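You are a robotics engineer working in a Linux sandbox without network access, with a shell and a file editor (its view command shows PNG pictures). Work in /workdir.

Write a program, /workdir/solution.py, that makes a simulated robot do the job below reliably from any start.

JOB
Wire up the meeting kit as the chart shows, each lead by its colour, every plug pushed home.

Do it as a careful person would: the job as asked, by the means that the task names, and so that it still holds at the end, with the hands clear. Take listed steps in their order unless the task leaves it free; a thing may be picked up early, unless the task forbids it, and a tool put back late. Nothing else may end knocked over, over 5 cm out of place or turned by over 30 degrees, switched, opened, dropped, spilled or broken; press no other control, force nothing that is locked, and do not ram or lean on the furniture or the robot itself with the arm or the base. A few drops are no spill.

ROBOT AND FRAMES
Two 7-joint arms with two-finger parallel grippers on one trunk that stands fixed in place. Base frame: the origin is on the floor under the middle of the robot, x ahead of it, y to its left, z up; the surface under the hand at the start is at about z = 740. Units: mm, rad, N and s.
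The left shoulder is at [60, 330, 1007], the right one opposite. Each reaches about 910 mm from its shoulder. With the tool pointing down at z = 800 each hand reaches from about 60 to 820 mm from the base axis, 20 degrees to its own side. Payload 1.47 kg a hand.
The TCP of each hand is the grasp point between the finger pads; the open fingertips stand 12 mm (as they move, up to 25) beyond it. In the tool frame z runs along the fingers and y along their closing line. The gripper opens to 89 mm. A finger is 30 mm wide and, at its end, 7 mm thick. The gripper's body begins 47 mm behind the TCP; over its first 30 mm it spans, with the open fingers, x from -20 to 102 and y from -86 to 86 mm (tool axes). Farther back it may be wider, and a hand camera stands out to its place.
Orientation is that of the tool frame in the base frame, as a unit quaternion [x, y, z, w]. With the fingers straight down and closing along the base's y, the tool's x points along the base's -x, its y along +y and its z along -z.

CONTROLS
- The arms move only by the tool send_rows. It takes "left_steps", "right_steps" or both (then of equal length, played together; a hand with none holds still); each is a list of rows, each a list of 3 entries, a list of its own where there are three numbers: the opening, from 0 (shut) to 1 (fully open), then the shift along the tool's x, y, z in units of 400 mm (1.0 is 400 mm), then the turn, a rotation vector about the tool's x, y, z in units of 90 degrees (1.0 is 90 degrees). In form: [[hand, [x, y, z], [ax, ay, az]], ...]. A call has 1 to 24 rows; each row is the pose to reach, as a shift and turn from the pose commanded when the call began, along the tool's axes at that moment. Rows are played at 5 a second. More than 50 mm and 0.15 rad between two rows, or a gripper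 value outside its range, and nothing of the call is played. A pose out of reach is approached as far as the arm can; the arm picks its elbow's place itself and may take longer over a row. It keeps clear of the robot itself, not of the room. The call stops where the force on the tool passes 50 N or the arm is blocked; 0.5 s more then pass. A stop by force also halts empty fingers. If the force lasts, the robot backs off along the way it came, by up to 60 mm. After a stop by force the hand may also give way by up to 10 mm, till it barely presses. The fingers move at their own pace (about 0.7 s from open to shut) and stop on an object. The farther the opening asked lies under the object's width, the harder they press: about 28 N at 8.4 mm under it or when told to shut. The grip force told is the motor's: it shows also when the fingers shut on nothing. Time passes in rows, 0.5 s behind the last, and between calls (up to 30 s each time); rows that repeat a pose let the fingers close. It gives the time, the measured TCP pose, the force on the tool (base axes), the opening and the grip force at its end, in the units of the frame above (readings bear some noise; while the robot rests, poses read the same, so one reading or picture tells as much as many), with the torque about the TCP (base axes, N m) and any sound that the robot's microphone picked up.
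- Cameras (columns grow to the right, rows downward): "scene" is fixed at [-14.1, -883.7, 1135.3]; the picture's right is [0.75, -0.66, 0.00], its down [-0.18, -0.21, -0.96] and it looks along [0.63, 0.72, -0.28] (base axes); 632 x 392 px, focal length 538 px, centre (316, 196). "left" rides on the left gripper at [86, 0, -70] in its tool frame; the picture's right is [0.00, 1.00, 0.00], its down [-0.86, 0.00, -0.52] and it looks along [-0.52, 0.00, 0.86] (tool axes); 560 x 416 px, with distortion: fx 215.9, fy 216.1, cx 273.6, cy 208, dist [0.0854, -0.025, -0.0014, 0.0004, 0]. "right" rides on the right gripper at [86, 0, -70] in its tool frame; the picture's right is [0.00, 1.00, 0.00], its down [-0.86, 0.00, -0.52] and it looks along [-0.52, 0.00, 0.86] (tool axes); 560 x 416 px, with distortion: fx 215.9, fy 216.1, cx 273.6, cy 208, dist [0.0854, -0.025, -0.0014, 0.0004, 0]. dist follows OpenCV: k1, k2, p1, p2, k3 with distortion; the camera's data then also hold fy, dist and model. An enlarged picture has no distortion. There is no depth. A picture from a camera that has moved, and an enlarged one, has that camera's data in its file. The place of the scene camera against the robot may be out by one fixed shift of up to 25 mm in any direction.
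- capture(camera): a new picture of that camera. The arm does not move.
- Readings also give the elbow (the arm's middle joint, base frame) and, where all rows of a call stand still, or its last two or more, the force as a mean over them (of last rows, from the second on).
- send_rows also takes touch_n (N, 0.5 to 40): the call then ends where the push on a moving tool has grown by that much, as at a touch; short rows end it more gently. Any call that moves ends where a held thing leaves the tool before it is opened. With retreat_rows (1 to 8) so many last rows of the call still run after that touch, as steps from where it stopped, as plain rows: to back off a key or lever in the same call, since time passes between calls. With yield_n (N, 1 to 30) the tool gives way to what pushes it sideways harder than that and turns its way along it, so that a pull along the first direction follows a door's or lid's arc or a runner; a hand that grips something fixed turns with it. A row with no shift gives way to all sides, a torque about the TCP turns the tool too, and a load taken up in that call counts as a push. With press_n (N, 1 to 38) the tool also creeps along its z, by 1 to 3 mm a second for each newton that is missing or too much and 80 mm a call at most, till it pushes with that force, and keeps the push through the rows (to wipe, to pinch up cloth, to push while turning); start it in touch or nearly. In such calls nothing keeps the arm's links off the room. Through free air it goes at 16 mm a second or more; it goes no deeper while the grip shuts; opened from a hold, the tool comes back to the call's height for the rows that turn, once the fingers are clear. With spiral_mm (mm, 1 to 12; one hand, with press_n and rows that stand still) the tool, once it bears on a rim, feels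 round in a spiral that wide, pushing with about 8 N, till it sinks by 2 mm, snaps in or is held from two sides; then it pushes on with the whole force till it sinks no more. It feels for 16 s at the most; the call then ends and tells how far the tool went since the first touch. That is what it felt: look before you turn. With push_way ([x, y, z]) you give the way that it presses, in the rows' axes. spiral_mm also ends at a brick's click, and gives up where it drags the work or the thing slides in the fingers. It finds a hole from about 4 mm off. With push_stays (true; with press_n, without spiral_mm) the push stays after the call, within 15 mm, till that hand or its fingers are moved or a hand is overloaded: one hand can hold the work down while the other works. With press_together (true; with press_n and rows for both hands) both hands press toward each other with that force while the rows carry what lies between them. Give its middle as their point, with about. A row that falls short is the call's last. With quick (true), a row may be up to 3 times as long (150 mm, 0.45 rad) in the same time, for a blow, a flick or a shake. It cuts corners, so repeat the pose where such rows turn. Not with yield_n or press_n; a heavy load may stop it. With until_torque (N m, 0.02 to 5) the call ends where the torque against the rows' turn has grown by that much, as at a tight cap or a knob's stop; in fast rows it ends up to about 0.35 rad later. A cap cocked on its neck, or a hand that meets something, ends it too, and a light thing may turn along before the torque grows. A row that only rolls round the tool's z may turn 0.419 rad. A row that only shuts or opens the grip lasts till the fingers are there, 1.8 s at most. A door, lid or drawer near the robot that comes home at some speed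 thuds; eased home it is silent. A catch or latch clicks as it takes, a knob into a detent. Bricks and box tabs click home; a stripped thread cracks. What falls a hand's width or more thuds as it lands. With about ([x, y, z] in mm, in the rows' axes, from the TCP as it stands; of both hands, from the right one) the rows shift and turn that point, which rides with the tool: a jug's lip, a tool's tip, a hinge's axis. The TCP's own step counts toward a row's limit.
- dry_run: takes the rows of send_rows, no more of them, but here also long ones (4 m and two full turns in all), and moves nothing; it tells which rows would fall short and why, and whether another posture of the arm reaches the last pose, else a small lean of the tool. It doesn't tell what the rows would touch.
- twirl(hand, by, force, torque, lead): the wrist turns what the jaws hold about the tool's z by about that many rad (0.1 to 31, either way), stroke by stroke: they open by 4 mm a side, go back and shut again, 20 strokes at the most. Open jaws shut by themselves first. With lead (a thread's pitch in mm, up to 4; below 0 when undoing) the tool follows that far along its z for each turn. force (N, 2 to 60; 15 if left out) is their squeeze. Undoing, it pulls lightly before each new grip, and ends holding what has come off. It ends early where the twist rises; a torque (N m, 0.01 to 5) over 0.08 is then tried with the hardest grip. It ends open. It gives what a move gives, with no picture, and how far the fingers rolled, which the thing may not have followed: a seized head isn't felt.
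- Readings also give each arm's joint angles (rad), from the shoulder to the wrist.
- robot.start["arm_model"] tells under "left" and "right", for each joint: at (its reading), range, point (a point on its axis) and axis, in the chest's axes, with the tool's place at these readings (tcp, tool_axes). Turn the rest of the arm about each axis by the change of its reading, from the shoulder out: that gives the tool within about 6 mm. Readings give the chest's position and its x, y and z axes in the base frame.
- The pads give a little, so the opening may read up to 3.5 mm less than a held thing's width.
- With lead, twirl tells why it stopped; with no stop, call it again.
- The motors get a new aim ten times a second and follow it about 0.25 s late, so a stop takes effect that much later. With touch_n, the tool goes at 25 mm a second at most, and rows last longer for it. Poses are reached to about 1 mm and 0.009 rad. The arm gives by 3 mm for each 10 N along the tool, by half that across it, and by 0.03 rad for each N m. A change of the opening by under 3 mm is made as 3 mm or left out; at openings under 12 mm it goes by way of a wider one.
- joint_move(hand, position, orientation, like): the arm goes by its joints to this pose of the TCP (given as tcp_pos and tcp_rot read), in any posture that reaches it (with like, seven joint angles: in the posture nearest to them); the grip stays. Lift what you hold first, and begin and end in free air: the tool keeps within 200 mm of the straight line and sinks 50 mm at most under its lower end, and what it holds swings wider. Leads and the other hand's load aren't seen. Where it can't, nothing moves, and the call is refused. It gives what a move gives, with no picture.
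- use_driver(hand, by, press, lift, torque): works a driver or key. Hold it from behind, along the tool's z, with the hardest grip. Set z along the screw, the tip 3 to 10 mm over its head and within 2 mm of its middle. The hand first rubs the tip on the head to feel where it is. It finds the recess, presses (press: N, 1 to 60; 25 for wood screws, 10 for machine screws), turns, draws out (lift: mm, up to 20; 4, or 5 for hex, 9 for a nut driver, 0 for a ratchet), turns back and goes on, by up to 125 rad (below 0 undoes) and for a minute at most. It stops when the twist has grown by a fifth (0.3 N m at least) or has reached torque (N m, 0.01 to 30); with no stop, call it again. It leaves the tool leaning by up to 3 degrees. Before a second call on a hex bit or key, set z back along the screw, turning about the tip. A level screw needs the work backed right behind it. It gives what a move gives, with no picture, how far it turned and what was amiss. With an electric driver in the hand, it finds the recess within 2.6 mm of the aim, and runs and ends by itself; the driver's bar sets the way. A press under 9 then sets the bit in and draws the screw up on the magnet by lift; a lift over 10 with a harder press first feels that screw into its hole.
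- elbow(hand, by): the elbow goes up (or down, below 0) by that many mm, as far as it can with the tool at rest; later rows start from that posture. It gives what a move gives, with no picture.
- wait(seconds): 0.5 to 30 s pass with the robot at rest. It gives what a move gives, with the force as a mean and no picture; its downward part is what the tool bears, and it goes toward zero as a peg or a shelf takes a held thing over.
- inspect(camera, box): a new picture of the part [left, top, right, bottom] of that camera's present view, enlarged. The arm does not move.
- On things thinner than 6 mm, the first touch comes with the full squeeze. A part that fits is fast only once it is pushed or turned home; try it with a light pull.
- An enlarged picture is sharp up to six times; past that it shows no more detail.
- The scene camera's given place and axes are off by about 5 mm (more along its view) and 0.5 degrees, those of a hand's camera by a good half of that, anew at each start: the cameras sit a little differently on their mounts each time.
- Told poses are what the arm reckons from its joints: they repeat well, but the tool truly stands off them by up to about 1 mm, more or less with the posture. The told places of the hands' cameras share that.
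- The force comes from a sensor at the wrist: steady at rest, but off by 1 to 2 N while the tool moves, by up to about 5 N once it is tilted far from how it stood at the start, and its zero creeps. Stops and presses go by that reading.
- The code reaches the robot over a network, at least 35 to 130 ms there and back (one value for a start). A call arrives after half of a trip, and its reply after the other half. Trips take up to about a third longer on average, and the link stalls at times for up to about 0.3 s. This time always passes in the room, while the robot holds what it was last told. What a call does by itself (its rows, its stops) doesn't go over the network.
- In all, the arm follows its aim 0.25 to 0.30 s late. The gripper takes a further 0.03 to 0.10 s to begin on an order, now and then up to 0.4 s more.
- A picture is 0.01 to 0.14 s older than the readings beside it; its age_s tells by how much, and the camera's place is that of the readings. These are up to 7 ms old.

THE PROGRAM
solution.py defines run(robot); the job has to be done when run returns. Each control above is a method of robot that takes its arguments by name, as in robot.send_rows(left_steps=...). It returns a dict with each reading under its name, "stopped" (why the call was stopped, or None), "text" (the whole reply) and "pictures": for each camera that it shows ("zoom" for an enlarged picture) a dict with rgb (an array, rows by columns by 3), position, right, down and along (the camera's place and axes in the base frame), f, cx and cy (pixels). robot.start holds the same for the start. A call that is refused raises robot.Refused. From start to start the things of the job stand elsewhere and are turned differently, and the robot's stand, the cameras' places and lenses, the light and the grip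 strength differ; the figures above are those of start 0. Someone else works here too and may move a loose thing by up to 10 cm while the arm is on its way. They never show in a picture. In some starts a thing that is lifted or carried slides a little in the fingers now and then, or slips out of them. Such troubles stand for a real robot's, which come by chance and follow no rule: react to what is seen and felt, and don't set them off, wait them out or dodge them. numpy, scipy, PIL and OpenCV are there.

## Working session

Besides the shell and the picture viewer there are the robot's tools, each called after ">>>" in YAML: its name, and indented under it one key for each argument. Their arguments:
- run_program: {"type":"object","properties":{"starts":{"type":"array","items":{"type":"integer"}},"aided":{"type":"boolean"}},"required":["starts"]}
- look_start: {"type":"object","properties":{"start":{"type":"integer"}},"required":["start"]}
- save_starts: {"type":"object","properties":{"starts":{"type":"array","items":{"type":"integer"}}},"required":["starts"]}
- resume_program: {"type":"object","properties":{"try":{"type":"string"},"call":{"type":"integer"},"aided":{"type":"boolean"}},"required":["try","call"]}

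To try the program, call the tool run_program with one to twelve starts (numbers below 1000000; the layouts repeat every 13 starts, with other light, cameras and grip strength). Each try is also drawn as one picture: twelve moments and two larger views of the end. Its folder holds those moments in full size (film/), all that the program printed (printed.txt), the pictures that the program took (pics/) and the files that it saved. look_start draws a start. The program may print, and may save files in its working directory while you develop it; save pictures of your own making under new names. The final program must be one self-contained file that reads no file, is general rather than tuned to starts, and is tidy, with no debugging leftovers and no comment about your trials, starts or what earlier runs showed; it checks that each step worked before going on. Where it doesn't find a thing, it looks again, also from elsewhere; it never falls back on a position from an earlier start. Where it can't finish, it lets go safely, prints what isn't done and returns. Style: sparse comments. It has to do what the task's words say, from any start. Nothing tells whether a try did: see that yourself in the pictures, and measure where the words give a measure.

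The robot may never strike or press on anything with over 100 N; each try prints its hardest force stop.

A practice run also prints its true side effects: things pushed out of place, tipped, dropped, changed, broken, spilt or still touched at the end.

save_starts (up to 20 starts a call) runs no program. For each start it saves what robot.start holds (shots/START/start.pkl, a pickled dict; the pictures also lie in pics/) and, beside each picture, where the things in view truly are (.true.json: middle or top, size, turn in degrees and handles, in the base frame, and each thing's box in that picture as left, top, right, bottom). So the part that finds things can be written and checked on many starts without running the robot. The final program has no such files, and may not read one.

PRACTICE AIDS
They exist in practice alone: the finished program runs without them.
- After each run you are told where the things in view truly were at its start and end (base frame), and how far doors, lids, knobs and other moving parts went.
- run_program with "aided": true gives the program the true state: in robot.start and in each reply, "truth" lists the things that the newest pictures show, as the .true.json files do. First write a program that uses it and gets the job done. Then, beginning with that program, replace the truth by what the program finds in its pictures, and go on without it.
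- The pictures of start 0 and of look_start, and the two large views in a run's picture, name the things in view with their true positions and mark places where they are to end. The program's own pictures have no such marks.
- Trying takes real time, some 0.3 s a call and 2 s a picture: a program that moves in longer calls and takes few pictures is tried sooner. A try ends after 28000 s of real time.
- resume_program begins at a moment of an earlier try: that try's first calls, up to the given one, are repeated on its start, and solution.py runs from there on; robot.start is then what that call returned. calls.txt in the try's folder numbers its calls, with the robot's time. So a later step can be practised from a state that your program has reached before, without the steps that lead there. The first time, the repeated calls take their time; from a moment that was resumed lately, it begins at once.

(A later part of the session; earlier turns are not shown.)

>>> run_program:
  starts: [8,9,17,4,11,14,15,16,18,19,20,23]
  aided: true

```text
start 8: the program ran to its end; ended at 980 s after 557 calls; force stops 0; side effects: none; picture: runs/016_start8/film.png
truly, at the start (base frame, mm): red lead middle [511.0, 164.0, 743.0]; red plug middle [649.0, 341.0, 746.0], turned -90.0 degrees; red plug middle [617.0, -27.0, 746.0], turned -98.0 degrees; blue lead middle [504.0, 142.0, 744.0]; blue plug middle [598.0, 277.0, 747.0], turned -82.0 degrees; blue plug middle [605.0, 25.0, 747.0], turned -86.0 degrees; yellow lead middle [512.0, 155.0, 742.0]; yellow plug middle [592.0, 200.0, 747.0], turned -113.0 degrees; yellow plug middle [558.0, 63.0, 747.0], turned -113.0 degrees; green lead middle [503.0, -318.0, 743.0]; green plug middle [628.0, -143.0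, 746.0], turned -97.0 degrees; green plug middle [611.0, -513.0, 746.0], turned -95.0 degrees; orange lead middle [473.0, -310.0, 743.0]; orange plug middle [567.0, -183.0, 746.0], turned -89.0 degrees; orange plug middle [570.0, -437.0, 746.0], turned -90.0 degrees; black lead middle [578.0, -372.0, 742.0]
truly, at the end (base frame, mm): red lead middle [559.0, 138.0, 749.0]; red plug middle [685.0, 305.0, 768.0], turned -90.0 degrees; red plug middle [685.0, -48.0, 768.0], turned -90.0 degrees; blue lead middle [580.0, 61.0, 754.0]; blue plug middle [686.0, 96.0, 768.0], turned -91.0 degrees; blue plug middle [686.0, -6.0, 768.0], turned -90.0 degrees; yellow lead middle [612.0, 176.0, 756.0]; yellow plug middle [686.0, 215.0, 768.0], turned -90.0 degrees; yellow plug middle [685.0, 136.0, 768.0], turned -90.0 degrees; green lead middle [566.0, -279.0, 749.0]; green plug middle [687.0, -90.0, 767.0], turned -90.0 degrees; green plug middle [687.0, -470.0, 768.0], turned -90.0 degrees; orange lead middle [580.0, -275.0, 751.0]; orange plug middle [684.0, -174.0, 767.0], turned -90.0 degrees; orange plug middle [684.0, -362.0, 768.0], turned -89.0 degrees; black lead middle [614.0, -179.0, 756.0]
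   left 0.0 [ 430.2  170.  1042.4] F [0. 0. 0.] o 88.7 j7 -2.676 el 357.8  
   right 0.0 [ 393.2 -243.4 1068.9] F [0. 0. 0.] o 88.7 j7 -2.421 el -494.2  
Not done: black at socket 9

start 9: the program ran to its end; ended at 779 s after 466 calls; force stops 0; side effects: none; picture: runs/016_start9/film.png
truly, at the start (base frame, mm): red lead middle [472.0, 319.0, 742.0]; red plug middle [576.0, 515.0, 746.0], turned -84.0 degrees; red plug middle [612.0, 146.0, 746.0], turned -84.0 degrees; blue lead middle [394.0, 259.0, 743.0]; blue plug middle [466.0, 402.0, 747.0], turned -79.0 degrees; blue plug middle [513.0, 152.0, 747.0], turned -79.0 degrees; yellow lead middle [493.0, 325.0, 742.0]; yellow plug middle [585.0, 359.0, 747.0], turned -116.0 degrees; yellow plug middle [524.0, 232.0, 747.0], turned -116.0 degrees; green lead middle [431.0, -193.0, 742.0]; green plug middle [546.0, -1.0, 746.0], turned -87.0 degrees; green plug middle [566.0, -371.0, 746.0], turned -87.0 degrees; orange lead middle [496.0, -184.0, 742.0]; orange plug middle [592.0, -57.0, 746.0], turned -90.0 degrees; orange plug middle [590.0, -312.0, 746.0], turned -90.0 degrees; black lead middle [510.0, -189.0, 742.0]
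truly, at the end (base frame, mm): red lead middle [509.0, 287.0, 749.0]; red plug middle [635.0, 455.0, 768.0], turned -90.0 degrees; red plug middle [635.0, 102.0, 768.0], turned -90.0 degrees; blue lead middle [524.0, 191.0, 754.0]; blue plug middle [636.0, 246.0, 769.0], turned -90.0 degrees; blue plug middle [636.0, 144.0, 768.0], turned -90.0 degrees; yellow lead middle [562.0, 326.0, 760.0]; yellow plug middle [636.0, 365.0, 768.0], turned -90.0 degrees; yellow plug middle [637.0, 286.0, 768.0], turned -90.0 degrees; green lead middle [512.0, -133.0, 749.0]; green plug middle [637.0, 60.0, 768.0], turned -90.0 degrees; green plug middle [637.0, -320.0, 768.0], turned -90.0 degrees; orange lead middle [529.0, -117.0, 752.0]; orange plug middle [634.0, -24.0, 768.0], turned -90.0 degrees; orange plug middle [634.0, -212.0, 768.0], turned -90.0 degrees; black lead middle [566.0, -45.0, 762.0]
   left 0.0 [ 510.5  389.8 1031. ] F [0. 0. 0.] o 88.7 j7 2.712 el 238.2  
   right 0.0 [461.7 -38.8 997.6] F [0. 0. 0.] o 88.7 j7 -2.503 el -291.0  
All plugs are home.

start 17: the program ran to its end; ended at 978 s after 617 calls; force stops 0; side effects: none; picture: runs/016_start17/film.png
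truly, at the start (base frame, mm): red lead middle [389.0, 200.0, 734.0]; red plug middle [502.0, 391.0, 746.0], turned -87.0 degrees; red plug middle [520.0, 21.0, 746.0], turned -88.0 degrees; blue lead middle [469.0, 220.0, 743.0]; blue plug middle [587.0, 328.0, 747.0], turned -100.0 degrees; blue plug middle [541.0, 77.0, 747.0], turned -100.0 degrees; yellow lead middle [498.0, 175.0, 742.0]; yellow plug middle [547.0, 259.0, 747.0], turned -77.0 degrees; yellow plug middle [580.0, 123.0, 747.0], turned -77.0 degrees; green lead middle [425.0, -247.0, 742.0]; green plug middle [590.0, -88.0, 746.0], turned -98.0 degrees; green plug middle [512.0, -450.0, 746.0], turned -100.0 degrees; orange lead middle [431.0, -189.0, 745.0]; orange plug middle [476.0, -30.0, 746.0], turned -68.0 degrees; orange plug middle [561.0, -290.0, 746.0], turned -77.0 degrees; black lead middle [519.0, -250.0, 742.0]
truly, at the end (base frame, mm): red lead middle [510.0, 173.0, 747.0]; red plug middle [635.0, 355.0, 768.0], turned -90.0 degrees; red plug middle [631.0, 1.0, 767.0], turned -89.0 degrees; blue lead middle [577.0, 58.0, 759.0]; blue plug middle [636.0, 146.0, 768.0], turned -90.0 degrees; blue plug middle [636.0, 43.0, 768.0], turned -88.0 degrees; yellow lead middle [561.0, 226.0, 761.0]; yellow plug middle [636.0, 265.0, 768.0], turned -91.0 degrees; yellow plug middle [636.0, 186.0, 768.0], turned -90.0 degrees; green lead middle [513.0, -235.0, 748.0]; green plug middle [637.0, -40.0, 768.0], turned -90.0 degrees; green plug middle [637.0, -420.0, 768.0], turned -90.0 degrees; orange lead middle [530.0, -218.0, 751.0]; orange plug middle [634.0, -124.0, 768.0], turned -90.0 degrees; orange plug middle [634.0, -313.0, 768.0], turned -88.0 degrees; black lead middle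 [564.0, -149.0, 763.0]
   left 0.0 [ 427.   178.5 1017.7] F [0. 0. 0.] o 88.8 j7 -2.684 el 361.1  
   right 0.0 [ 423.1 -188.4 1054.9] F [0. 0. 0.] o 88.8 j7 -2.423 el -446.9  
All plugs are home.

start 4: the program ran to its end; ended at 1030 s after 611 calls; force stops 0; side effects: none; picture: runs/016_start4/film.png
truly, at the start (base frame, mm): red lead middle [389.0, 200.0, 734.0]; red plug middle [502.0, 391.0, 746.0], turned -87.0 degrees; red plug middle [520.0, 21.0, 746.0], turned -88.0 degrees; blue lead middle [469.0, 220.0, 743.0]; blue plug middle [587.0, 328.0, 747.0], turned -100.0 degrees; blue plug middle [541.0, 77.0, 747.0], turned -100.0 degrees; yellow lead middle [498.0, 175.0, 742.0]; yellow plug middle [547.0, 259.0, 747.0], turned -77.0 degrees; yellow plug middle [580.0, 123.0, 747.0], turned -77.0 degrees; green lead middle [425.0, -247.0, 742.0]; green plug middle [590.0, -88.0, 746.0], turned -98.0 degrees; green plug middle [512.0, -450.0, 746.0], turned -100.0 degrees; orange lead middle [431.0, -189.0, 745.0]; orange plug middle [476.0, -30.0, 746.0], turned -68.0 degrees; orange plug middle [561.0, -290.0, 746.0], turned -77.0 degrees; black lead middle [519.0, -250.0, 742.0]
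truly, at the end (base frame, mm): red lead middle [510.0, 179.0, 750.0]; red plug middle [635.0, 355.0, 768.0], turned -90.0 degrees; red plug middle [634.0, 2.0, 767.0], turned -90.0 degrees; blue lead middle [524.0, 103.0, 752.0]; blue plug middle [636.0, 146.0, 768.0], turned -90.0 degrees; blue plug middle [636.0, 44.0, 768.0], turned -90.0 degrees; yellow lead middle [561.0, 226.0, 760.0]; yellow plug middle [636.0, 265.0, 768.0], turned -91.0 degrees; yellow plug middle [636.0, 186.0, 768.0], turned -90.0 degrees; green lead middle [514.0, -243.0, 749.0]; green plug middle [637.0, -40.0, 768.0], turned -90.0 degrees; green plug middle [637.0, -420.0, 768.0], turned -90.0 degrees; orange lead middle [530.0, -217.0, 751.0]; orange plug middle [634.0, -124.0, 768.0], turned -91.0 degrees; orange plug middle [634.0, -313.0, 768.0], turned -88.0 degrees; black lead middle [534.0, -142.0, 753.0]
   left 0.0 [ 398.6  234.7 1085.9] F [0. 0. 0.] o 88.8 j7 -2.751 el 389.1  
   right 0.0 [ 432.7 -164.1 1032. ] F [0. 0. 0.] o 88.8 j7 -2.449 el -417.8  
Not done: black at socket 9

start 11: the program ran to its end; ended at 621 s after 385 calls; force stops 0; side effects: none; picture: runs/016_start11/film.png
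truly, at the start (base frame, mm): red lead middle [448.0, 208.0, 742.0]; red plug middle [583.0, 384.0, 746.0], turned -94.0 degrees; red plug middle [557.0, 15.0, 746.0], turned -94.0 degrees; blue lead middle [340.0, 145.0, 743.0]; blue plug middle [446.0, 265.0, 747.0], turned -94.0 degrees; blue plug middle [428.0, 11.0, 747.0], turned -94.0 degrees; yellow lead middle [484.0, 183.0, 742.0]; yellow plug middle [567.0, 235.0, 747.0], turned -103.0 degrees; yellow plug middle [534.0, 99.0, 747.0], turned -103.0 degrees; green lead middle [351.0, -367.0, 741.0]; green plug middle [394.0, -148.0, 746.0], turned -67.0 degrees; green plug middle [538.0, -489.0, 746.0], turned -67.0 degrees; orange lead middle [380.0, -294.0, 742.0]; orange plug middle [479.0, -169.0, 746.0], turned -92.0 degrees; orange plug middle [471.0, -424.0, 746.0], turned -92.0 degrees; black lead middle [494.0, -310.0, 742.0]
truly, at the end (base frame, mm): red lead middle [457.0, 138.0, 750.0]; red plug middle [584.0, 305.0, 768.0], turned -91.0 degrees; red plug middle [584.0, -48.0, 769.0], turned -90.0 degrees; blue lead middle [476.0, 36.0, 751.0]; blue plug middle [586.0, 96.0, 768.0], turned -91.0 degrees; blue plug middle [586.0, -6.0, 768.0], turned -89.0 degrees; yellow lead middle [511.0, 176.0, 761.0]; yellow plug middle [586.0, 215.0, 768.0], turned -90.0 degrees; yellow plug middle [586.0, 136.0, 768.0], turned -90.0 degrees; green lead middle [462.0, -283.0, 749.0]; green plug middle [587.0, -90.0, 768.0], turned -90.0 degrees; green plug middle [587.0, -470.0, 768.0], turned -90.0 degrees; orange lead middle [479.0, -267.0, 753.0]; orange plug middle [584.0, -174.0, 768.0], turned -90.0 degrees; orange plug middle [584.0, -362.0, 768.0], turned -90.0 degrees; black lead middle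 [516.0, -195.0, 763.0]
   left 0.0 [442.8 136.4 994. ] F [0. 0. 0.] o 88.8 j7 -2.642 el 335.0  
   right 0.0 [ 395.9 -239.9 1081.7] F [0. 0. 0.] o 88.8 j7 -2.428 el -488.0  
All plugs are home.

start 14: the program ran to its end; ended at 575 s after 375 calls; force stops 0; side effects: none; picture: runs/016_start14/film.png
truly, at the start (base frame, mm): red lead middle [376.0, 165.0, 742.0]; red plug middle [535.0, 321.0, 746.0], turned -102.0 degrees; red plug middle [457.0, -41.0, 746.0], turned -102.0 degrees; blue lead middle [410.0, 101.0, 743.0]; blue plug middle [453.0, 255.0, 747.0], turned -68.0 degrees; blue plug middle [547.0, 18.0, 747.0], turned -68.0 degrees; yellow lead middle [452.0, 189.0, 742.0]; yellow plug middle [536.0, 237.0, 747.0], turned -106.0 degrees; yellow plug middle [497.0, 103.0, 747.0], turned -106.0 degrees; green lead middle [414.0, -311.0, 743.0]; green plug middle [564.0, -148.0, 746.0], turned -98.0 degrees; green plug middle [506.0, -513.0, 746.0], turned -100.0 degrees; orange lead middle [409.0, -288.0, 743.0]; orange plug middle [539.0, -193.0, 746.0], turned -106.0 degrees; orange plug middle [461.0, -436.0, 746.0], turned -106.0 degrees; black lead middle [482.0, -318.0, 742.0]
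truly, at the end (base frame, mm): red lead middle [453.0, 129.0, 749.0]; red plug middle [585.0, 305.0, 768.0], turned -90.0 degrees; red plug middle [585.0, -48.0, 768.0], turned -90.0 degrees; blue lead middle [478.0, 41.0, 752.0]; blue plug middle [586.0, 96.0, 768.0], turned -91.0 degrees; blue plug middle [586.0, -6.0, 768.0], turned -90.0 degrees; yellow lead middle [511.0, 176.0, 761.0]; yellow plug middle [586.0, 215.0, 768.0], turned -90.0 degrees; yellow plug middle [586.0, 136.0, 768.0], turned -90.0 degrees; green lead middle [465.0, -285.0, 750.0]; green plug middle [587.0, -90.0, 768.0], turned -90.0 degrees; green plug middle [587.0, -470.0, 768.0], turned -90.0 degrees; orange lead middle [479.0, -268.0, 753.0]; orange plug middle [584.0, -174.0, 768.0], turned -90.0 degrees; orange plug middle [584.0, -362.0, 768.0], turned -90.0 degrees; black lead middle [516.0, -195.0, 763.0]
   left 0.0 [ 434.4  160.  1053.7] F [0. 0. 0.] o 88.8 j7 -2.663 el 352.0  
   right 0.0 [ 501.  -280.2  994.1] F [0. 0. 0.] o 88.8 j7 -2.793 el -403.0  
All plugs are home.

start 15: the program ran to its end; ended at 916 s after 566 calls; force stops 0; side effects: none; picture: runs/016_start15/film.png
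truly, at the start (base frame, mm): red lead middle [426.0, 192.0, 726.0]; red plug middle [562.0, 363.0, 746.0], turned -92.0 degrees; red plug middle [528.0, -4.0, 748.0], turned -97.0 degrees; blue lead middle [549.0, 218.0, 743.0]; blue plug middle [662.0, 335.0, 747.0], turned -94.0 degrees; blue plug middle [633.0, 86.0, 747.0], turned -94.0 degrees; yellow lead middle [558.0, 226.0, 742.0]; yellow plug middle [653.0, 252.0, 747.0], turned -120.0 degrees; yellow plug middle [582.0, 135.0, 747.0], turned -118.0 degrees; green lead middle [445.0, -329.0, 740.0]; green plug middle [498.0, -112.0, 746.0], turned -70.0 degrees; green plug middle [626.0, -460.0, 746.0], turned -70.0 degrees; orange lead middle [526.0, -293.0, 743.0]; orange plug middle [593.0, -166.0, 746.0], turned -94.0 degrees; orange plug middle [644.0, -413.0, 746.0], turned -87.0 degrees; black lead middle [512.0, -265.0, 744.0]
truly, at the end (base frame, mm): red lead middle [554.0, 180.0, 750.0]; red plug middle [685.0, 355.0, 768.0], turned -90.0 degrees; red plug middle [685.0, 2.0, 768.0], turned -90.0 degrees; blue lead middle [578.0, 89.0, 752.0]; blue plug middle [686.0, 146.0, 768.0], turned -90.0 degrees; blue plug middle [686.0, 44.0, 768.0], turned -90.0 degrees; yellow lead middle [611.0, 226.0, 760.0]; yellow plug middle [686.0, 265.0, 768.0], turned -91.0 degrees; yellow plug middle [686.0, 186.0, 768.0], turned -90.0 degrees; green lead middle [562.0, -233.0, 749.0]; green plug middle [687.0, -40.0, 768.0], turned -90.0 degrees; green plug middle [687.0, -420.0, 768.0], turned -90.0 degrees; orange lead middle [588.0, -216.0, 751.0]; orange plug middle [684.0, -124.0, 768.0], turned -91.0 degrees; orange plug middle [684.0, -312.0, 768.0], turned -89.0 degrees; black lead middle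 [590.0, -138.0, 754.0]
   left 0.0 [ 409.   216.9 1082.8] F [0. 0. 0.] o 88.8 j7 -2.73 el 379.9  
   right 0.0 [ 429.4 -173.7 1049.4] F [0. 0. 0.] o 88.8 j7 -2.426 el -432.9  
Not done: black at socket 11

start 16: the program ran to its end; ended at 586 s after 387 calls; force stops 0; side effects: none; picture: runs/016_start16/film.png
truly, at the start (base frame, mm): red lead middle [213.0, 264.0, 720.0]; red plug middle [305.0, 461.0, 748.0], turned -82.0 degrees; red plug middle [353.0, 97.0, 747.0], turned -84.0 degrees; blue lead middle [282.0, 281.0, 743.0]; blue plug middle [382.0, 407.0, 747.0], turned -91.0 degrees; blue plug middle [377.0, 152.0, 747.0], turned -91.0 degrees; yellow lead middle [359.0, 326.0, 742.0]; yellow plug middle [452.0, 356.0, 747.0], turned -118.0 degrees; yellow plug middle [385.0, 233.0, 747.0], turned -118.0 degrees; green lead middle [249.0, -154.0, 742.0]; green plug middle [408.0, 2.0, 746.0], turned -101.0 degrees; green plug middle [335.0, -360.0, 746.0], turned -101.0 degrees; orange lead middle [317.0, -130.0, 742.0]; orange plug middle [459.0, -58.0, 746.0], turned -116.0 degrees; orange plug middle [346.0, -287.0, 746.0], turned -116.0 degrees; black lead middle [390.0, -167.0, 742.0]
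truly, at the end (base frame, mm): red lead middle [354.0, 271.0, 749.0]; red plug middle [485.0, 455.0, 768.0], turned -90.0 degrees; red plug middle [485.0, 102.0, 768.0], turned -90.0 degrees; blue lead middle [375.0, 195.0, 752.0]; blue plug middle [486.0, 246.0, 767.0], turned -90.0 degrees; blue plug middle [486.0, 144.0, 768.0], turned -89.0 degrees; yellow lead middle [411.0, 326.0, 761.0]; yellow plug middle [486.0, 365.0, 768.0], turned -90.0 degrees; yellow plug middle [486.0, 286.0, 768.0], turned -90.0 degrees; green lead middle [362.0, -128.0, 749.0]; green plug middle [487.0, 60.0, 768.0], turned -90.0 degrees; green plug middle [487.0, -320.0, 768.0], turned -90.0 degrees; orange lead middle [380.0, -116.0, 751.0]; orange plug middle [484.0, -24.0, 767.0], turned -90.0 degrees; orange plug middle [484.0, -212.0, 768.0], turned -90.0 degrees; black lead middle [416.0, -45.0, 762.0]
   left 0.0 [ 384.2  258.4 1090.2] F [0. 0. 0.] o 88.9 j7 -2.356 el 521.1  
   right 0.0 [503.1 -83.5 990.2] F [0. 0. 0.] o 88.9 j7 -2.601 el -298.1  
All plugs are home.

start 18: the program ran to its end; ended at 696 s after 458 calls; force stops 0; side effects: none; picture: runs/016_start18/film.png
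truly, at the start (base frame, mm): red lead middle [332.0, 160.0, 729.0]; red plug middle [460.0, 339.0, 746.0], turned -91.0 degrees; red plug middle [445.0, -31.0, 746.0], turned -94.0 degrees; blue lead middle [368.0, 104.0, 743.0]; blue plug middle [427.0, 253.0, 747.0], turned -74.0 degrees; blue plug middle [496.0, 7.0, 747.0], turned -74.0 degrees; yellow lead middle [400.0, 120.0, 742.0]; yellow plug middle [450.0, 204.0, 747.0], turned -76.0 degrees; yellow plug middle [483.0, 68.0, 747.0], turned -76.0 degrees; green lead middle [453.0, -351.0, 743.0]; green plug middle [547.0, -155.0, 746.0], turned -87.0 degrees; green plug middle [567.0, -525.0, 746.0], turned -87.0 degrees; orange lead middle [341.0, -288.0, 742.0]; orange plug middle [432.0, -157.0, 746.0], turned -88.0 degrees; orange plug middle [441.0, -412.0, 746.0], turned -88.0 degrees; black lead middle [481.0, -356.0, 742.0]
truly, at the end (base frame, mm): red lead middle [460.0, 123.0, 750.0]; red plug middle [585.0, 305.0, 768.0], turned -90.0 degrees; red plug middle [585.0, -48.0, 768.0], turned -90.0 degrees; blue lead middle [475.0, 55.0, 752.0]; blue plug middle [586.0, 96.0, 769.0], turned -90.0 degrees; blue plug middle [586.0, -6.0, 768.0], turned -90.0 degrees; yellow lead middle [511.0, 176.0, 760.0]; yellow plug middle [586.0, 215.0, 768.0], turned -91.0 degrees; yellow plug middle [586.0, 136.0, 768.0], turned -90.0 degrees; green lead middle [476.0, -306.0, 749.0]; green plug middle [587.0, -90.0, 768.0], turned -90.0 degrees; green plug middle [587.0, -470.0, 768.0], turned -90.0 degrees; orange lead middle [479.0, -270.0, 755.0]; orange plug middle [583.0, -174.0, 769.0], turned -90.0 degrees; orange plug middle [584.0, -363.0, 768.0], turned -89.0 degrees; black lead middle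 [523.0, -175.0, 763.0]
   left 0.0 [492.5 205.  994.3] F [0. 0. 0.] o 88.8 j7 -2.836 el 330.2  
   right 0.0 [ 423.5 -245.  1060.5] F [0. 0. 0.] o 88.8 j7 -2.349 el -510.8  
All plugs are home.

start 19: the program ran to its end; ended at 646 s after 400 calls; force stops 0; side effects: none; picture: runs/016_start19/film.png
truly, at the start (base frame, mm): red lead middle [390.0, 122.0, 736.0]; red plug middle [511.0, 308.0, 746.0], turned -89.0 degrees; red plug middle [517.0, -62.0, 746.0], turned -89.0 degrees; blue lead middle [431.0, 131.0, 743.0]; blue plug middle [523.0, 262.0, 747.0], turned -88.0 degrees; blue plug middle [533.0, 7.0, 747.0], turned -88.0 degrees; yellow lead middle [436.0, 149.0, 742.0]; yellow plug middle [517.0, 202.0, 747.0], turned -103.0 degrees; yellow plug middle [487.0, 66.0, 747.0], turned -103.0 degrees; green lead middle [447.0, -302.0, 742.0]; green plug middle [554.0, -108.0, 746.0], turned -83.0 degrees; green plug middle [586.0, -477.0, 746.0], turned -85.0 degrees; orange lead middle [415.0, -256.0, 744.0]; orange plug middle [556.0, -185.0, 746.0], turned -116.0 degrees; orange plug middle [445.0, -411.0, 746.0], turned -116.0 degrees; black lead middle [516.0, -318.0, 742.0]
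truly, at the end (base frame, mm): red lead middle [506.0, 125.0, 749.0]; red plug middle [635.0, 305.0, 768.0], turned -90.0 degrees; red plug middle [635.0, -48.0, 768.0], turned -90.0 degrees; blue lead middle [531.0, 64.0, 752.0]; blue plug middle [636.0, 96.0, 768.0], turned -91.0 degrees; blue plug middle [636.0, -6.0, 768.0], turned -90.0 degrees; yellow lead middle [562.0, 178.0, 755.0]; yellow plug middle [636.0, 215.0, 768.0], turned -91.0 degrees; yellow plug middle [636.0, 136.0, 769.0], turned -90.0 degrees; green lead middle [512.0, -283.0, 749.0]; green plug middle [637.0, -90.0, 768.0], turned -90.0 degrees; green plug middle [637.0, -470.0, 768.0], turned -90.0 degrees; orange lead middle [529.0, -267.0, 753.0]; orange plug middle [634.0, -174.0, 768.0], turned -90.0 degrees; orange plug middle [634.0, -362.0, 769.0], turned -90.0 degrees; black lead middle [566.0, -195.0, 762.0]
   left 0.0 [ 431.5  167.7 1035.8] F [0. 0. 0.] o 88.7 j7 -2.672 el 356.1  
   right 0.0 [ 427.3 -178.1 1056.5] F [0. 0. 0.] o 88.7 j7 -2.426 el -436.2  
All plugs are home.

start 20: the program ran to its end; ended at 606 s after 402 calls; force stops 0; side effects: none; picture: runs/016_start20/film.png
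truly, at the start (base frame, mm): red lead middle [479.0, 133.0, 742.0]; red plug middle [566.0, 336.0, 746.0], turned -80.0 degrees; red plug middle [632.0, -28.0, 746.0], turned -80.0 degrees; blue lead middle [430.0, 112.0, 743.0]; blue plug middle [496.0, 254.0, 748.0], turned -79.0 degrees; blue plug middle [555.0, 5.0, 747.0], turned -81.0 degrees; yellow lead middle [543.0, 62.0, 742.0]; yellow plug middle [561.0, 153.0, 747.0], turned -54.0 degrees; yellow plug middle [643.0, 39.0, 747.0], turned -54.0 degrees; green lead middle [485.0, -339.0, 743.0]; green plug middle [590.0, -143.0, 746.0], turned -82.0 degrees; green plug middle [626.0, -511.0, 746.0], turned -85.0 degrees; orange lead middle [468.0, -285.0, 743.0]; orange plug middle [592.0, -184.0, 746.0], turned -104.0 degrees; orange plug middle [529.0, -431.0, 747.0], turned -105.0 degrees; black lead middle [556.0, -343.0, 742.0]
truly, at the end (base frame, mm): red lead middle [553.0, 129.0, 749.0]; red plug middle [685.0, 305.0, 768.0], turned -90.0 degrees; red plug middle [685.0, -48.0, 768.0], turned -90.0 degrees; blue lead middle [576.0, 47.0, 753.0]; blue plug middle [685.0, 96.0, 768.0], turned -91.0 degrees; blue plug middle [686.0, -6.0, 768.0], turned -90.0 degrees; yellow lead middle [612.0, 186.0, 761.0]; yellow plug middle [686.0, 215.0, 768.0], turned -91.0 degrees; yellow plug middle [686.0, 136.0, 768.0], turned -90.0 degrees; green lead middle [566.0, -292.0, 750.0]; green plug middle [687.0, -90.0, 768.0], turned -90.0 degrees; green plug middle [687.0, -470.0, 768.0], turned -90.0 degrees; orange lead middle [579.0, -264.0, 753.0]; orange plug middle [684.0, -174.0, 768.0], turned -90.0 degrees; orange plug middle [684.0, -362.0, 768.0], turned -90.0 degrees; black lead middle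 [636.0, -174.0, 782.0]
   left 0.0 [ 434.   161.2 1073. ] F [0. 0. 0.] o 88.7 j7 -2.667 el 352.1  
   right 0.0 [ 431.4 -167.5  996.7] F [0. 0. 0.] o 88.7 j7 -2.445 el -418.8  
All plugs are home.

start 23: the program ran to its end; ended at 547 s after 364 calls; force stops 0; side effects: none; picture: runs/016_start23/film.png
truly, at the start (base frame, mm): red lead middle [412.0, 80.0, 725.0]; red plug middle [466.0, 295.0, 746.0], turned -70.0 degrees; red plug middle [586.0, -55.0, 746.0], turned -72.0 degrees; blue lead middle [420.0, 109.0, 738.0]; blue plug middle [508.0, 242.0, 747.0], turned -87.0 degrees; blue plug middle [523.0, -13.0, 747.0], turned -86.0 degrees; yellow lead middle [549.0, 164.0, 742.0]; yellow plug middle [639.0, 202.0, 747.0], turned -113.0 degrees; yellow plug middle [583.0, 73.0, 747.0], turned -113.0 degrees; green lead middle [474.0, -308.0, 742.0]; green plug middle [615.0, -135.0, 746.0], turned -95.0 degrees; green plug middle [581.0, -503.0, 746.0], turned -95.0 degrees; orange lead middle [515.0, -291.0, 742.0]; orange plug middle [625.0, -174.0, 746.0], turned -98.0 degrees; orange plug middle [593.0, -426.0, 746.0], turned -94.0 degrees; black lead middle [526.0, -315.0, 744.0]
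truly, at the end (base frame, mm): red lead middle [555.0, 119.0, 749.0]; red plug middle [685.0, 305.0, 768.0], turned -90.0 degrees; red plug middle [685.0, -48.0, 768.0], turned -90.0 degrees; blue lead middle [575.0, 45.0, 752.0]; blue plug middle [686.0, 96.0, 768.0], turned -90.0 degrees; blue plug middle [686.0, -6.0, 768.0], turned -89.0 degrees; yellow lead middle [611.0, 176.0, 760.0]; yellow plug middle [686.0, 215.0, 768.0], turned -90.0 degrees; yellow plug middle [686.0, 136.0, 768.0], turned -90.0 degrees; green lead middle [561.0, -278.0, 749.0]; green plug middle [687.0, -90.0, 768.0], turned -90.0 degrees; green plug middle [687.0, -470.0, 768.0], turned -90.0 degrees; orange lead middle [579.0, -267.0, 752.0]; orange plug middle [684.0, -174.0, 768.0], turned -90.0 degrees; orange plug middle [684.0, -362.0, 768.0], turned -90.0 degrees; black lead middle [616.0, -195.0, 764.0]
   left 0.0 [ 434.1  159.6 1033.2] F [0. 0. 0.] o 88.8 j7 -2.663 el 351.1  
   right 0.0 [ 564.5 -346.1  984.2] F [0. 0. 0.] o 88.8 j7 -2.662 el -496.1  
All plugs are home.
```

```bash
cd /workdir; bash tmp/sm.sh 016_start8 016_start4 016_start15
```

```text
## 016_start8
 board [700. 304. 768.] 0.0 0.826 STOP touch left 740.246 STOP touch left 740.257 table left 740.251 STOP touch right 740.357 STOP touch right 740.346 table right 740.351 calib 38 0.209 chartOK
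  73.6 green 7 R p14 c1.24/0.90 g0 w0.1 h0.58/0.75 h-0.07/0.82 o(0.1,0.21,0.88) <snap -9.9>
 108.2 red 6 R p19 c1.19/0.61 g0 w0.3 h0.95/0.70 h0.54/0.78 o(0.09,0.51,0.90) <snap -16.>
 143.1 yellow 1 L p24 c1.24/0.85 g0 w-0.2 h-0.41/0.63 h0.1/0.71 o(0.32,-0.55,0.92) <snap -11.4>
 182.8 blue 3 L p29 c1.22/1.0 g0 w-0.2 h-0.7/0.79 h0.23/0.76 o(0.37,-0.12,0.92) <snap -15.3>
 230.3 orange 9 R p34 c1.18/0.81 g5 w0.2 set down 17.2 SETBACK
 251.1 orange 9 R p37 c1.25/0.83 g0 w0.2 h0.64/0.72 h-0.06/0.68 o(0.2,0.45,0.93) <snap -13.4>
 285.4 black 8 R p42 c1.25/0.67 R p43 c1.16/0.77 R p44 c1.25/0.73 R p45 c1.17/0.80 g0 ROUGH w-0.3 set down 20.7 SETBACK <thud -0.7>
 323.3 blue 5 L p48 c1.22/1.0 g0 w-0.2 h-0.64/0.76 h0.4/0.77 o(0.21,-0.1,0.91) <snap -16.6>
 360.0 yellow 2 L p53 c1.24/0.92 g1 w0.1 h-0.53/0.76 h0.27/0.75 o(0.23,-0.5,0.91) <snap -9.1>
 400.9 red 0 L p58 c1.12/0.83 g0 w-0.2 h-0.38/0.82 h0.86/0.84 o(0.92,-0.14,0.89) <snap -11.8>
 433.2 black 8 R p63 c1.25/0.69 R p64 c1.21/0.89 R p65 c1.25/0.76 R p66 c1.22/0.95 g0 ROUGH w-0.3 set down 20.7 SETBACK <thud -0.6>
 470.9 black 8 R p69 c1.25/0.63 R p70 c1.07/0.89 R p71 c1.25/0.68 R p72 c1.12/0.89 g5 w0.2 set down 21.2 SETBACK
 509.6 black 8 R p75 c1.22/0.73 R p76 c1.15/0.75 g0 w-0.3 h0.66/0.15 h-0.29/0.10 o(0.31,0.48,0.71) SPIRAL set down 20.7 SETBACK
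 579.5 black 10 R p81 c1.08/0.82 g4 w0.2 set down 21.2 SETBACK
 601.0 orange 11 R p84 c1.24/0.86 g0 w-0.2 h0.99/0.74 h0.3/0.67 o(-1.11,0.38,0.94) <snap -12.8>
 636.8 black 10 R p89 c1.25/0.75 R p90 c1.24/0.67 R p91 c1.25/0.79 g0 w0.2 h0.46/0.30 h-0.12/0.32 o(0.11,0.43,0.92) <snap -11.7>
 679.3 green 12 R p96 c1.21/0.92 g0 w0.1 h0.49/0.75 h0.2/0.69 o(0.83,1.51,0.88) <snap -11.>
 723.4 black 8 R p101 c1.05/0.81 g7 w0.6 set down 21.6 SETBACK
 750.5 black 8 R p104 c1.17/0.26 g3 ROUGH STOP SETBACK
 769.4 black 8 R p107 c1.22/0.33 g6 STOP SETBACK
 788.4 black 8 R p110 c1.22/0.32 g8 STOP SETBACK
 807.4 black 8 R p113 c1.21/0.31 g0 ROUGH STOP SETBACK
 826.3 black 8 R p116 c1.20/0.28 g4 ROUGH STOP SETBACK
 845.0 black 8 R p119 c1.19/0.32 g1 STOP SETBACK
 863.7 black 8 R p122 c1.19/0.24 g2 ROUGH STOP SETBACK
 882.2 black 8 R p125 c1.19/0.22 g5 ROUGH STOP SETBACK survey1 survey2 survey3 Stopped: no plug is left that can be taken end 979.7
## 016_start4
 board [648. 356. 768.] 0.0 0.822 STOP touch left 740.857 STOP touch left 740.671 table left 740.764 STOP touch right 740.057 STOP touch right 740.043 table right 740.05 calib 36 0.152 chartOK
  75.4 green 12 R p14 c1.23/1.0 g0 w0.0 h0.43/0.74 h0.28/0.81 o(-1.05,-0.3,0.91) <snap -14.4>
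 127.1 yellow 1 L p19 c1.25/0.99 g0 w0.2 h-0.97/0.70 h-0.93/0.71 o(0.49,-0.63,0.93) <snap -9.1>
 164.3 yellow 2 L p24 c1.25/0.93 g0 w0.2 h-1.13/0.66 h-0.2/0.74 o(0.34,-0.5,0.92) <snap -12.3>
 200.9 blue 3 L p29 c1.12/0.98 g0 w-0.2 h-1.74/0.62 h0.53/0.74 o(-0.92,-0.98,0.92) <snap -9.7>
 251.1 red 0 L p34 c1.15/0.90 g0 w0.2 h-1.34/0.63 h0.02/0.78 o(0.02,-0.74,0.90) <snap -9.2>
 297.0 orange 9 R p39 c1.25/0.93 g0 w-0.2 h0.38/0.80 h0.49/0.71 o(-0.03,-0.14,0.96) <snap -14.7>
 342.6 orange 11 R p44 c1.25/0.91 g0 w-0.2 h0.04/0.77 h0.42/0.71 o(-0.39,0.06,0.95) <snap -16.8>
 388.8 black 8 R p49 c1.19/0.92 g0 w-0.2 h-0.64/0.31 h0.74/0.29 o(0.27,-0.4,0.95) <snap -12.1>
 426.4 black 10 R p54 c1.25/0.98 g0 w-0.2 h0.04/0.30 h0.27/0.36 o(0.15,-0.44,0.94) <snap -16.2>
 462.8 green 7 R p59 c0.98/0.79 g0 w0.0 h0.01/0.63 STOP set down 12.0 STOP <pop -2.8> STOP SETBACK
 485.3 red 6 L p63 c1.19/0.61 g0 w0.2 h-0.9/0.62 h0.22/0.74 o(0.3,-0.38,0.91) <snap -14.9>
 522.5 blue 5 L p68 c1.23/1.0 g0 w-0.2 h-1.14/0.72 h0.05/0.77 o(0.57,-0.52,0.93) <snap -11.3>
 558.5 green 7 R p73 c1.17/1.0 gS slide [-41.38   7.2    0.  ] STOP SETBACK
 575.8 green 7 R p76 c1.19/0.84 g7 STOP SETBACK
 589.8 green 7 R p79 c1.23/0.91 g3 w0.5 set down 12.5 STOP SETBACK
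 611.6 green 7 R p82 c1.13/0.84 g8 w-8.8 set down 3.2 SETBACK
 635.4 green 7 R p85 c1.22/0.96 g0 w0.0 h0.01/0.78 h0.15/0.70 o(0.18,-0.43,0.90) <snap -15.2>
 v0:0.16/1.0 v1:-0.49/1.0 v2:0.26/0.97 v3:0.15/1.0 v5:-0./1.0 v6:-0.02/1.0 v7:0.17/1.0 v8:-1.65/0.18 v8:-1.87/0.16 v9:-0.13/1.0 v10:-0.59/0.43 v11:0.13/1.0 v12:-0.05/1.0
 703.0 black 8 R p103 c1.09/0.77 g4 STOP SETBACK
 716.0 black 8 R p106 c1.05/0.55 gS slide [ 7.9  14.06  0.  ] STOP SETBACK
 733.6 black 8 R p109 c1.10/0.83 g3 STOP SETBACK
 748.1 black 8 R p112 c1.11/0.88 g0 STOP SETBACK
 762.2 black 8 R p115 c1.22/0.78 R p116 c1.12/0.77 g5 STOP SETBACK
 780.9 black 8 R p119 c1.15/0.89 g1 STOP SETBACK
 795.1 black 8 R p122 c1.10/0.83 g2 STOP SETBACK
 809.2 black 8 R p125 c1.21/0.79 g7 STOP SETBACK
 821.4 black 8 R p128 c1.23/0.85 g8 STOP SETBACK
 835.3 black 8 R p131 c1.21/0.68 R p132 c1.05/0.81 R p133 c1.20/0.83 g6 STOP SETBACK
 858.6 black 8 R p136 c1.24/0.85 gS slide [-24.94 -12.74   0.  ] STOP SETBACK
 876.4 black 8 R p139 c1.24/0.68 R p140 c1.24/0.79 R p141 c1.24/0.83 gS slide [-28.1   -7.63   0.  ] STOP SETBACK
 903.5 black 8 R p144 c1.22/0.89 g8 w-17.0 set down 4.0 STOP SETBACK
 927.5 black 8 R p147 c1.07/0.80 g3 w-0.2 set down 20.8 SETBACK survey1 survey2 survey3 Stopped: no plug is left that can be taken end 1030.3
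## 016_start15
 board [704. 356. 768.] 0.0 0.767 STOP touch left 740.057 STOP touch left 740.057 table left 740.057 STOP touch right 739.846 STOP touch right 739.657 table right 739.751 calib 42 0.201 chartOK
  73.5 yellow 1 L p14 c1.24/0.97 g0 w0.2 h-1.31/0.77 h0.67/0.64 o(-0.17,-0.29,0.93) <snap -11.4>
 109.9 orange 9 R p19 c1.24/0.83 g0 w0.2 h-0.53/0.70 h0.35/0.67 o(-0.02,-0.28,0.94) <snap -8.9>
 144.0 yellow 2 L p24 c1.25/0.90 g0 w-0.2 h-1.09/0.67 h0.02/0.62 o(0.09,-0.43,0.93) <snap -8.6>
 179.5 blue 5 L p29 c1.08/1.0 g0 w0.2 h-1.54/0.76 h0.41/0.73 o(-0.19,-0.61,0.93) <snap -9.1>
 218.4 blue 3 L p34 c1.24/1.0 g0 w0.2 h-0.67/0.81 h0.12/0.75 o(-0.03,-0.43,0.94) <snap -8.7>
 260.8 red 0 L p39 c1.18/0.86 g0 w-0.2 h-0.5/0.74 h0.78/0.82 o(0.54,0.04,0.90) <snap -16.5>
 301.6 red 6 R p44 c1.20/0.60 g0 w-0.2 h-0.69/0.61 h0.3/0.68 o(0.21,0.02,0.86) <snap -15.>
 339.8 black 8 R p49 c1.15/0.76 g0 w0.2 h-0.75/0.26 h0.45/0.30 o(0.14,-0.01,0.91) <snap -9.9>
 376.1 black 10 R p54 c1.17/0.80 g5 w0.2 set down 21.2 SETBACK
 399.1 black 10 R p57 c1.25/0.75 R p58 c1.25/0.80 g0 w0.2 h1.38/0.17 h2.21/0.15 SLID set down 21.2 SETBACK
 431.1 green 7 R p63 c1.21/0.69 g0 w0.0 h-0.16/0.81 h-0.2/0.66 o(0.21,-0.46,0.87) <snap -14.6>
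 477.9 black 10 R p68 c1.20/0.50 g0 w1.8 set down 22.8 STOP SETBACK
 505.5 black 10 R p71 c1.21/0.56 g1 w-0.2 h-11.57/0.22 set down 20.8 SETBACK
 528.6 orange 11 R p75 c1.25/0.97 g0 w-0.2 h-0.05/0.79 h0.64/0.73 o(-0.27,-0.24,0.94) <snap -21.6>
 566.3 black 10 R p80 c1.18/0.54 g0 w-0.2 h-0.73/0.21 h2.94/0.22 SLID set down 20.8 SETBACK
 592.4 black 10 R p85 c1.17/0.54 g1 w-0.2 h-0.62/0.20 h4.11/0.22 SLID set down 20.8 SETBACK
 619.1 black 10 R p90 c1.16/0.56 g2 w-0.2 h-0.68/0.22 h2.88/0.18 SLID set down 20.8 SETBACK
 645.4 green 12 R p95 c1.21/0.91 g0 w0.0 h-0.21/0.68 h-0.02/0.68 o(-0.78,-0.32,0.88) <snap -11.1>
 684.3 black 10 R p100 c1.16/0.51 g0 w0.2 h-0.38/0.20 h3.87/0.20 SLID set down 20.8 SETBACK
 714.7 black 10 R p105 c1.16/0.52 g1 w-0.2 h-0.55/0.20 h4.36/0.21 SLID set down 20.8 SETBACK
 739.8 black 10 R p110 c1.20/0.53 g2 w-0.2 h-0.26/0.22 h4.46/0.21 SLID set down 20.8 SETBACK
 764.5 black 10 R p115 c1.19/0.56 g4 w-0.2 set down 20.8 SETBACK
 783.8 black 10 R p118 c1.13/0.54 g3 w-0.2 set down 20.8 SETBACK
 801.9 black 10 R p121 c1.19/0.54 g5 w-0.2 set down 20.8 SETBACK
 820.7 black 10 R p124 c1.17/0.54 g7 w-0.2 set down 20.8 SETBACK survey1 survey2 survey3 Stopped: no plug is left that can be taken end 915.8
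```

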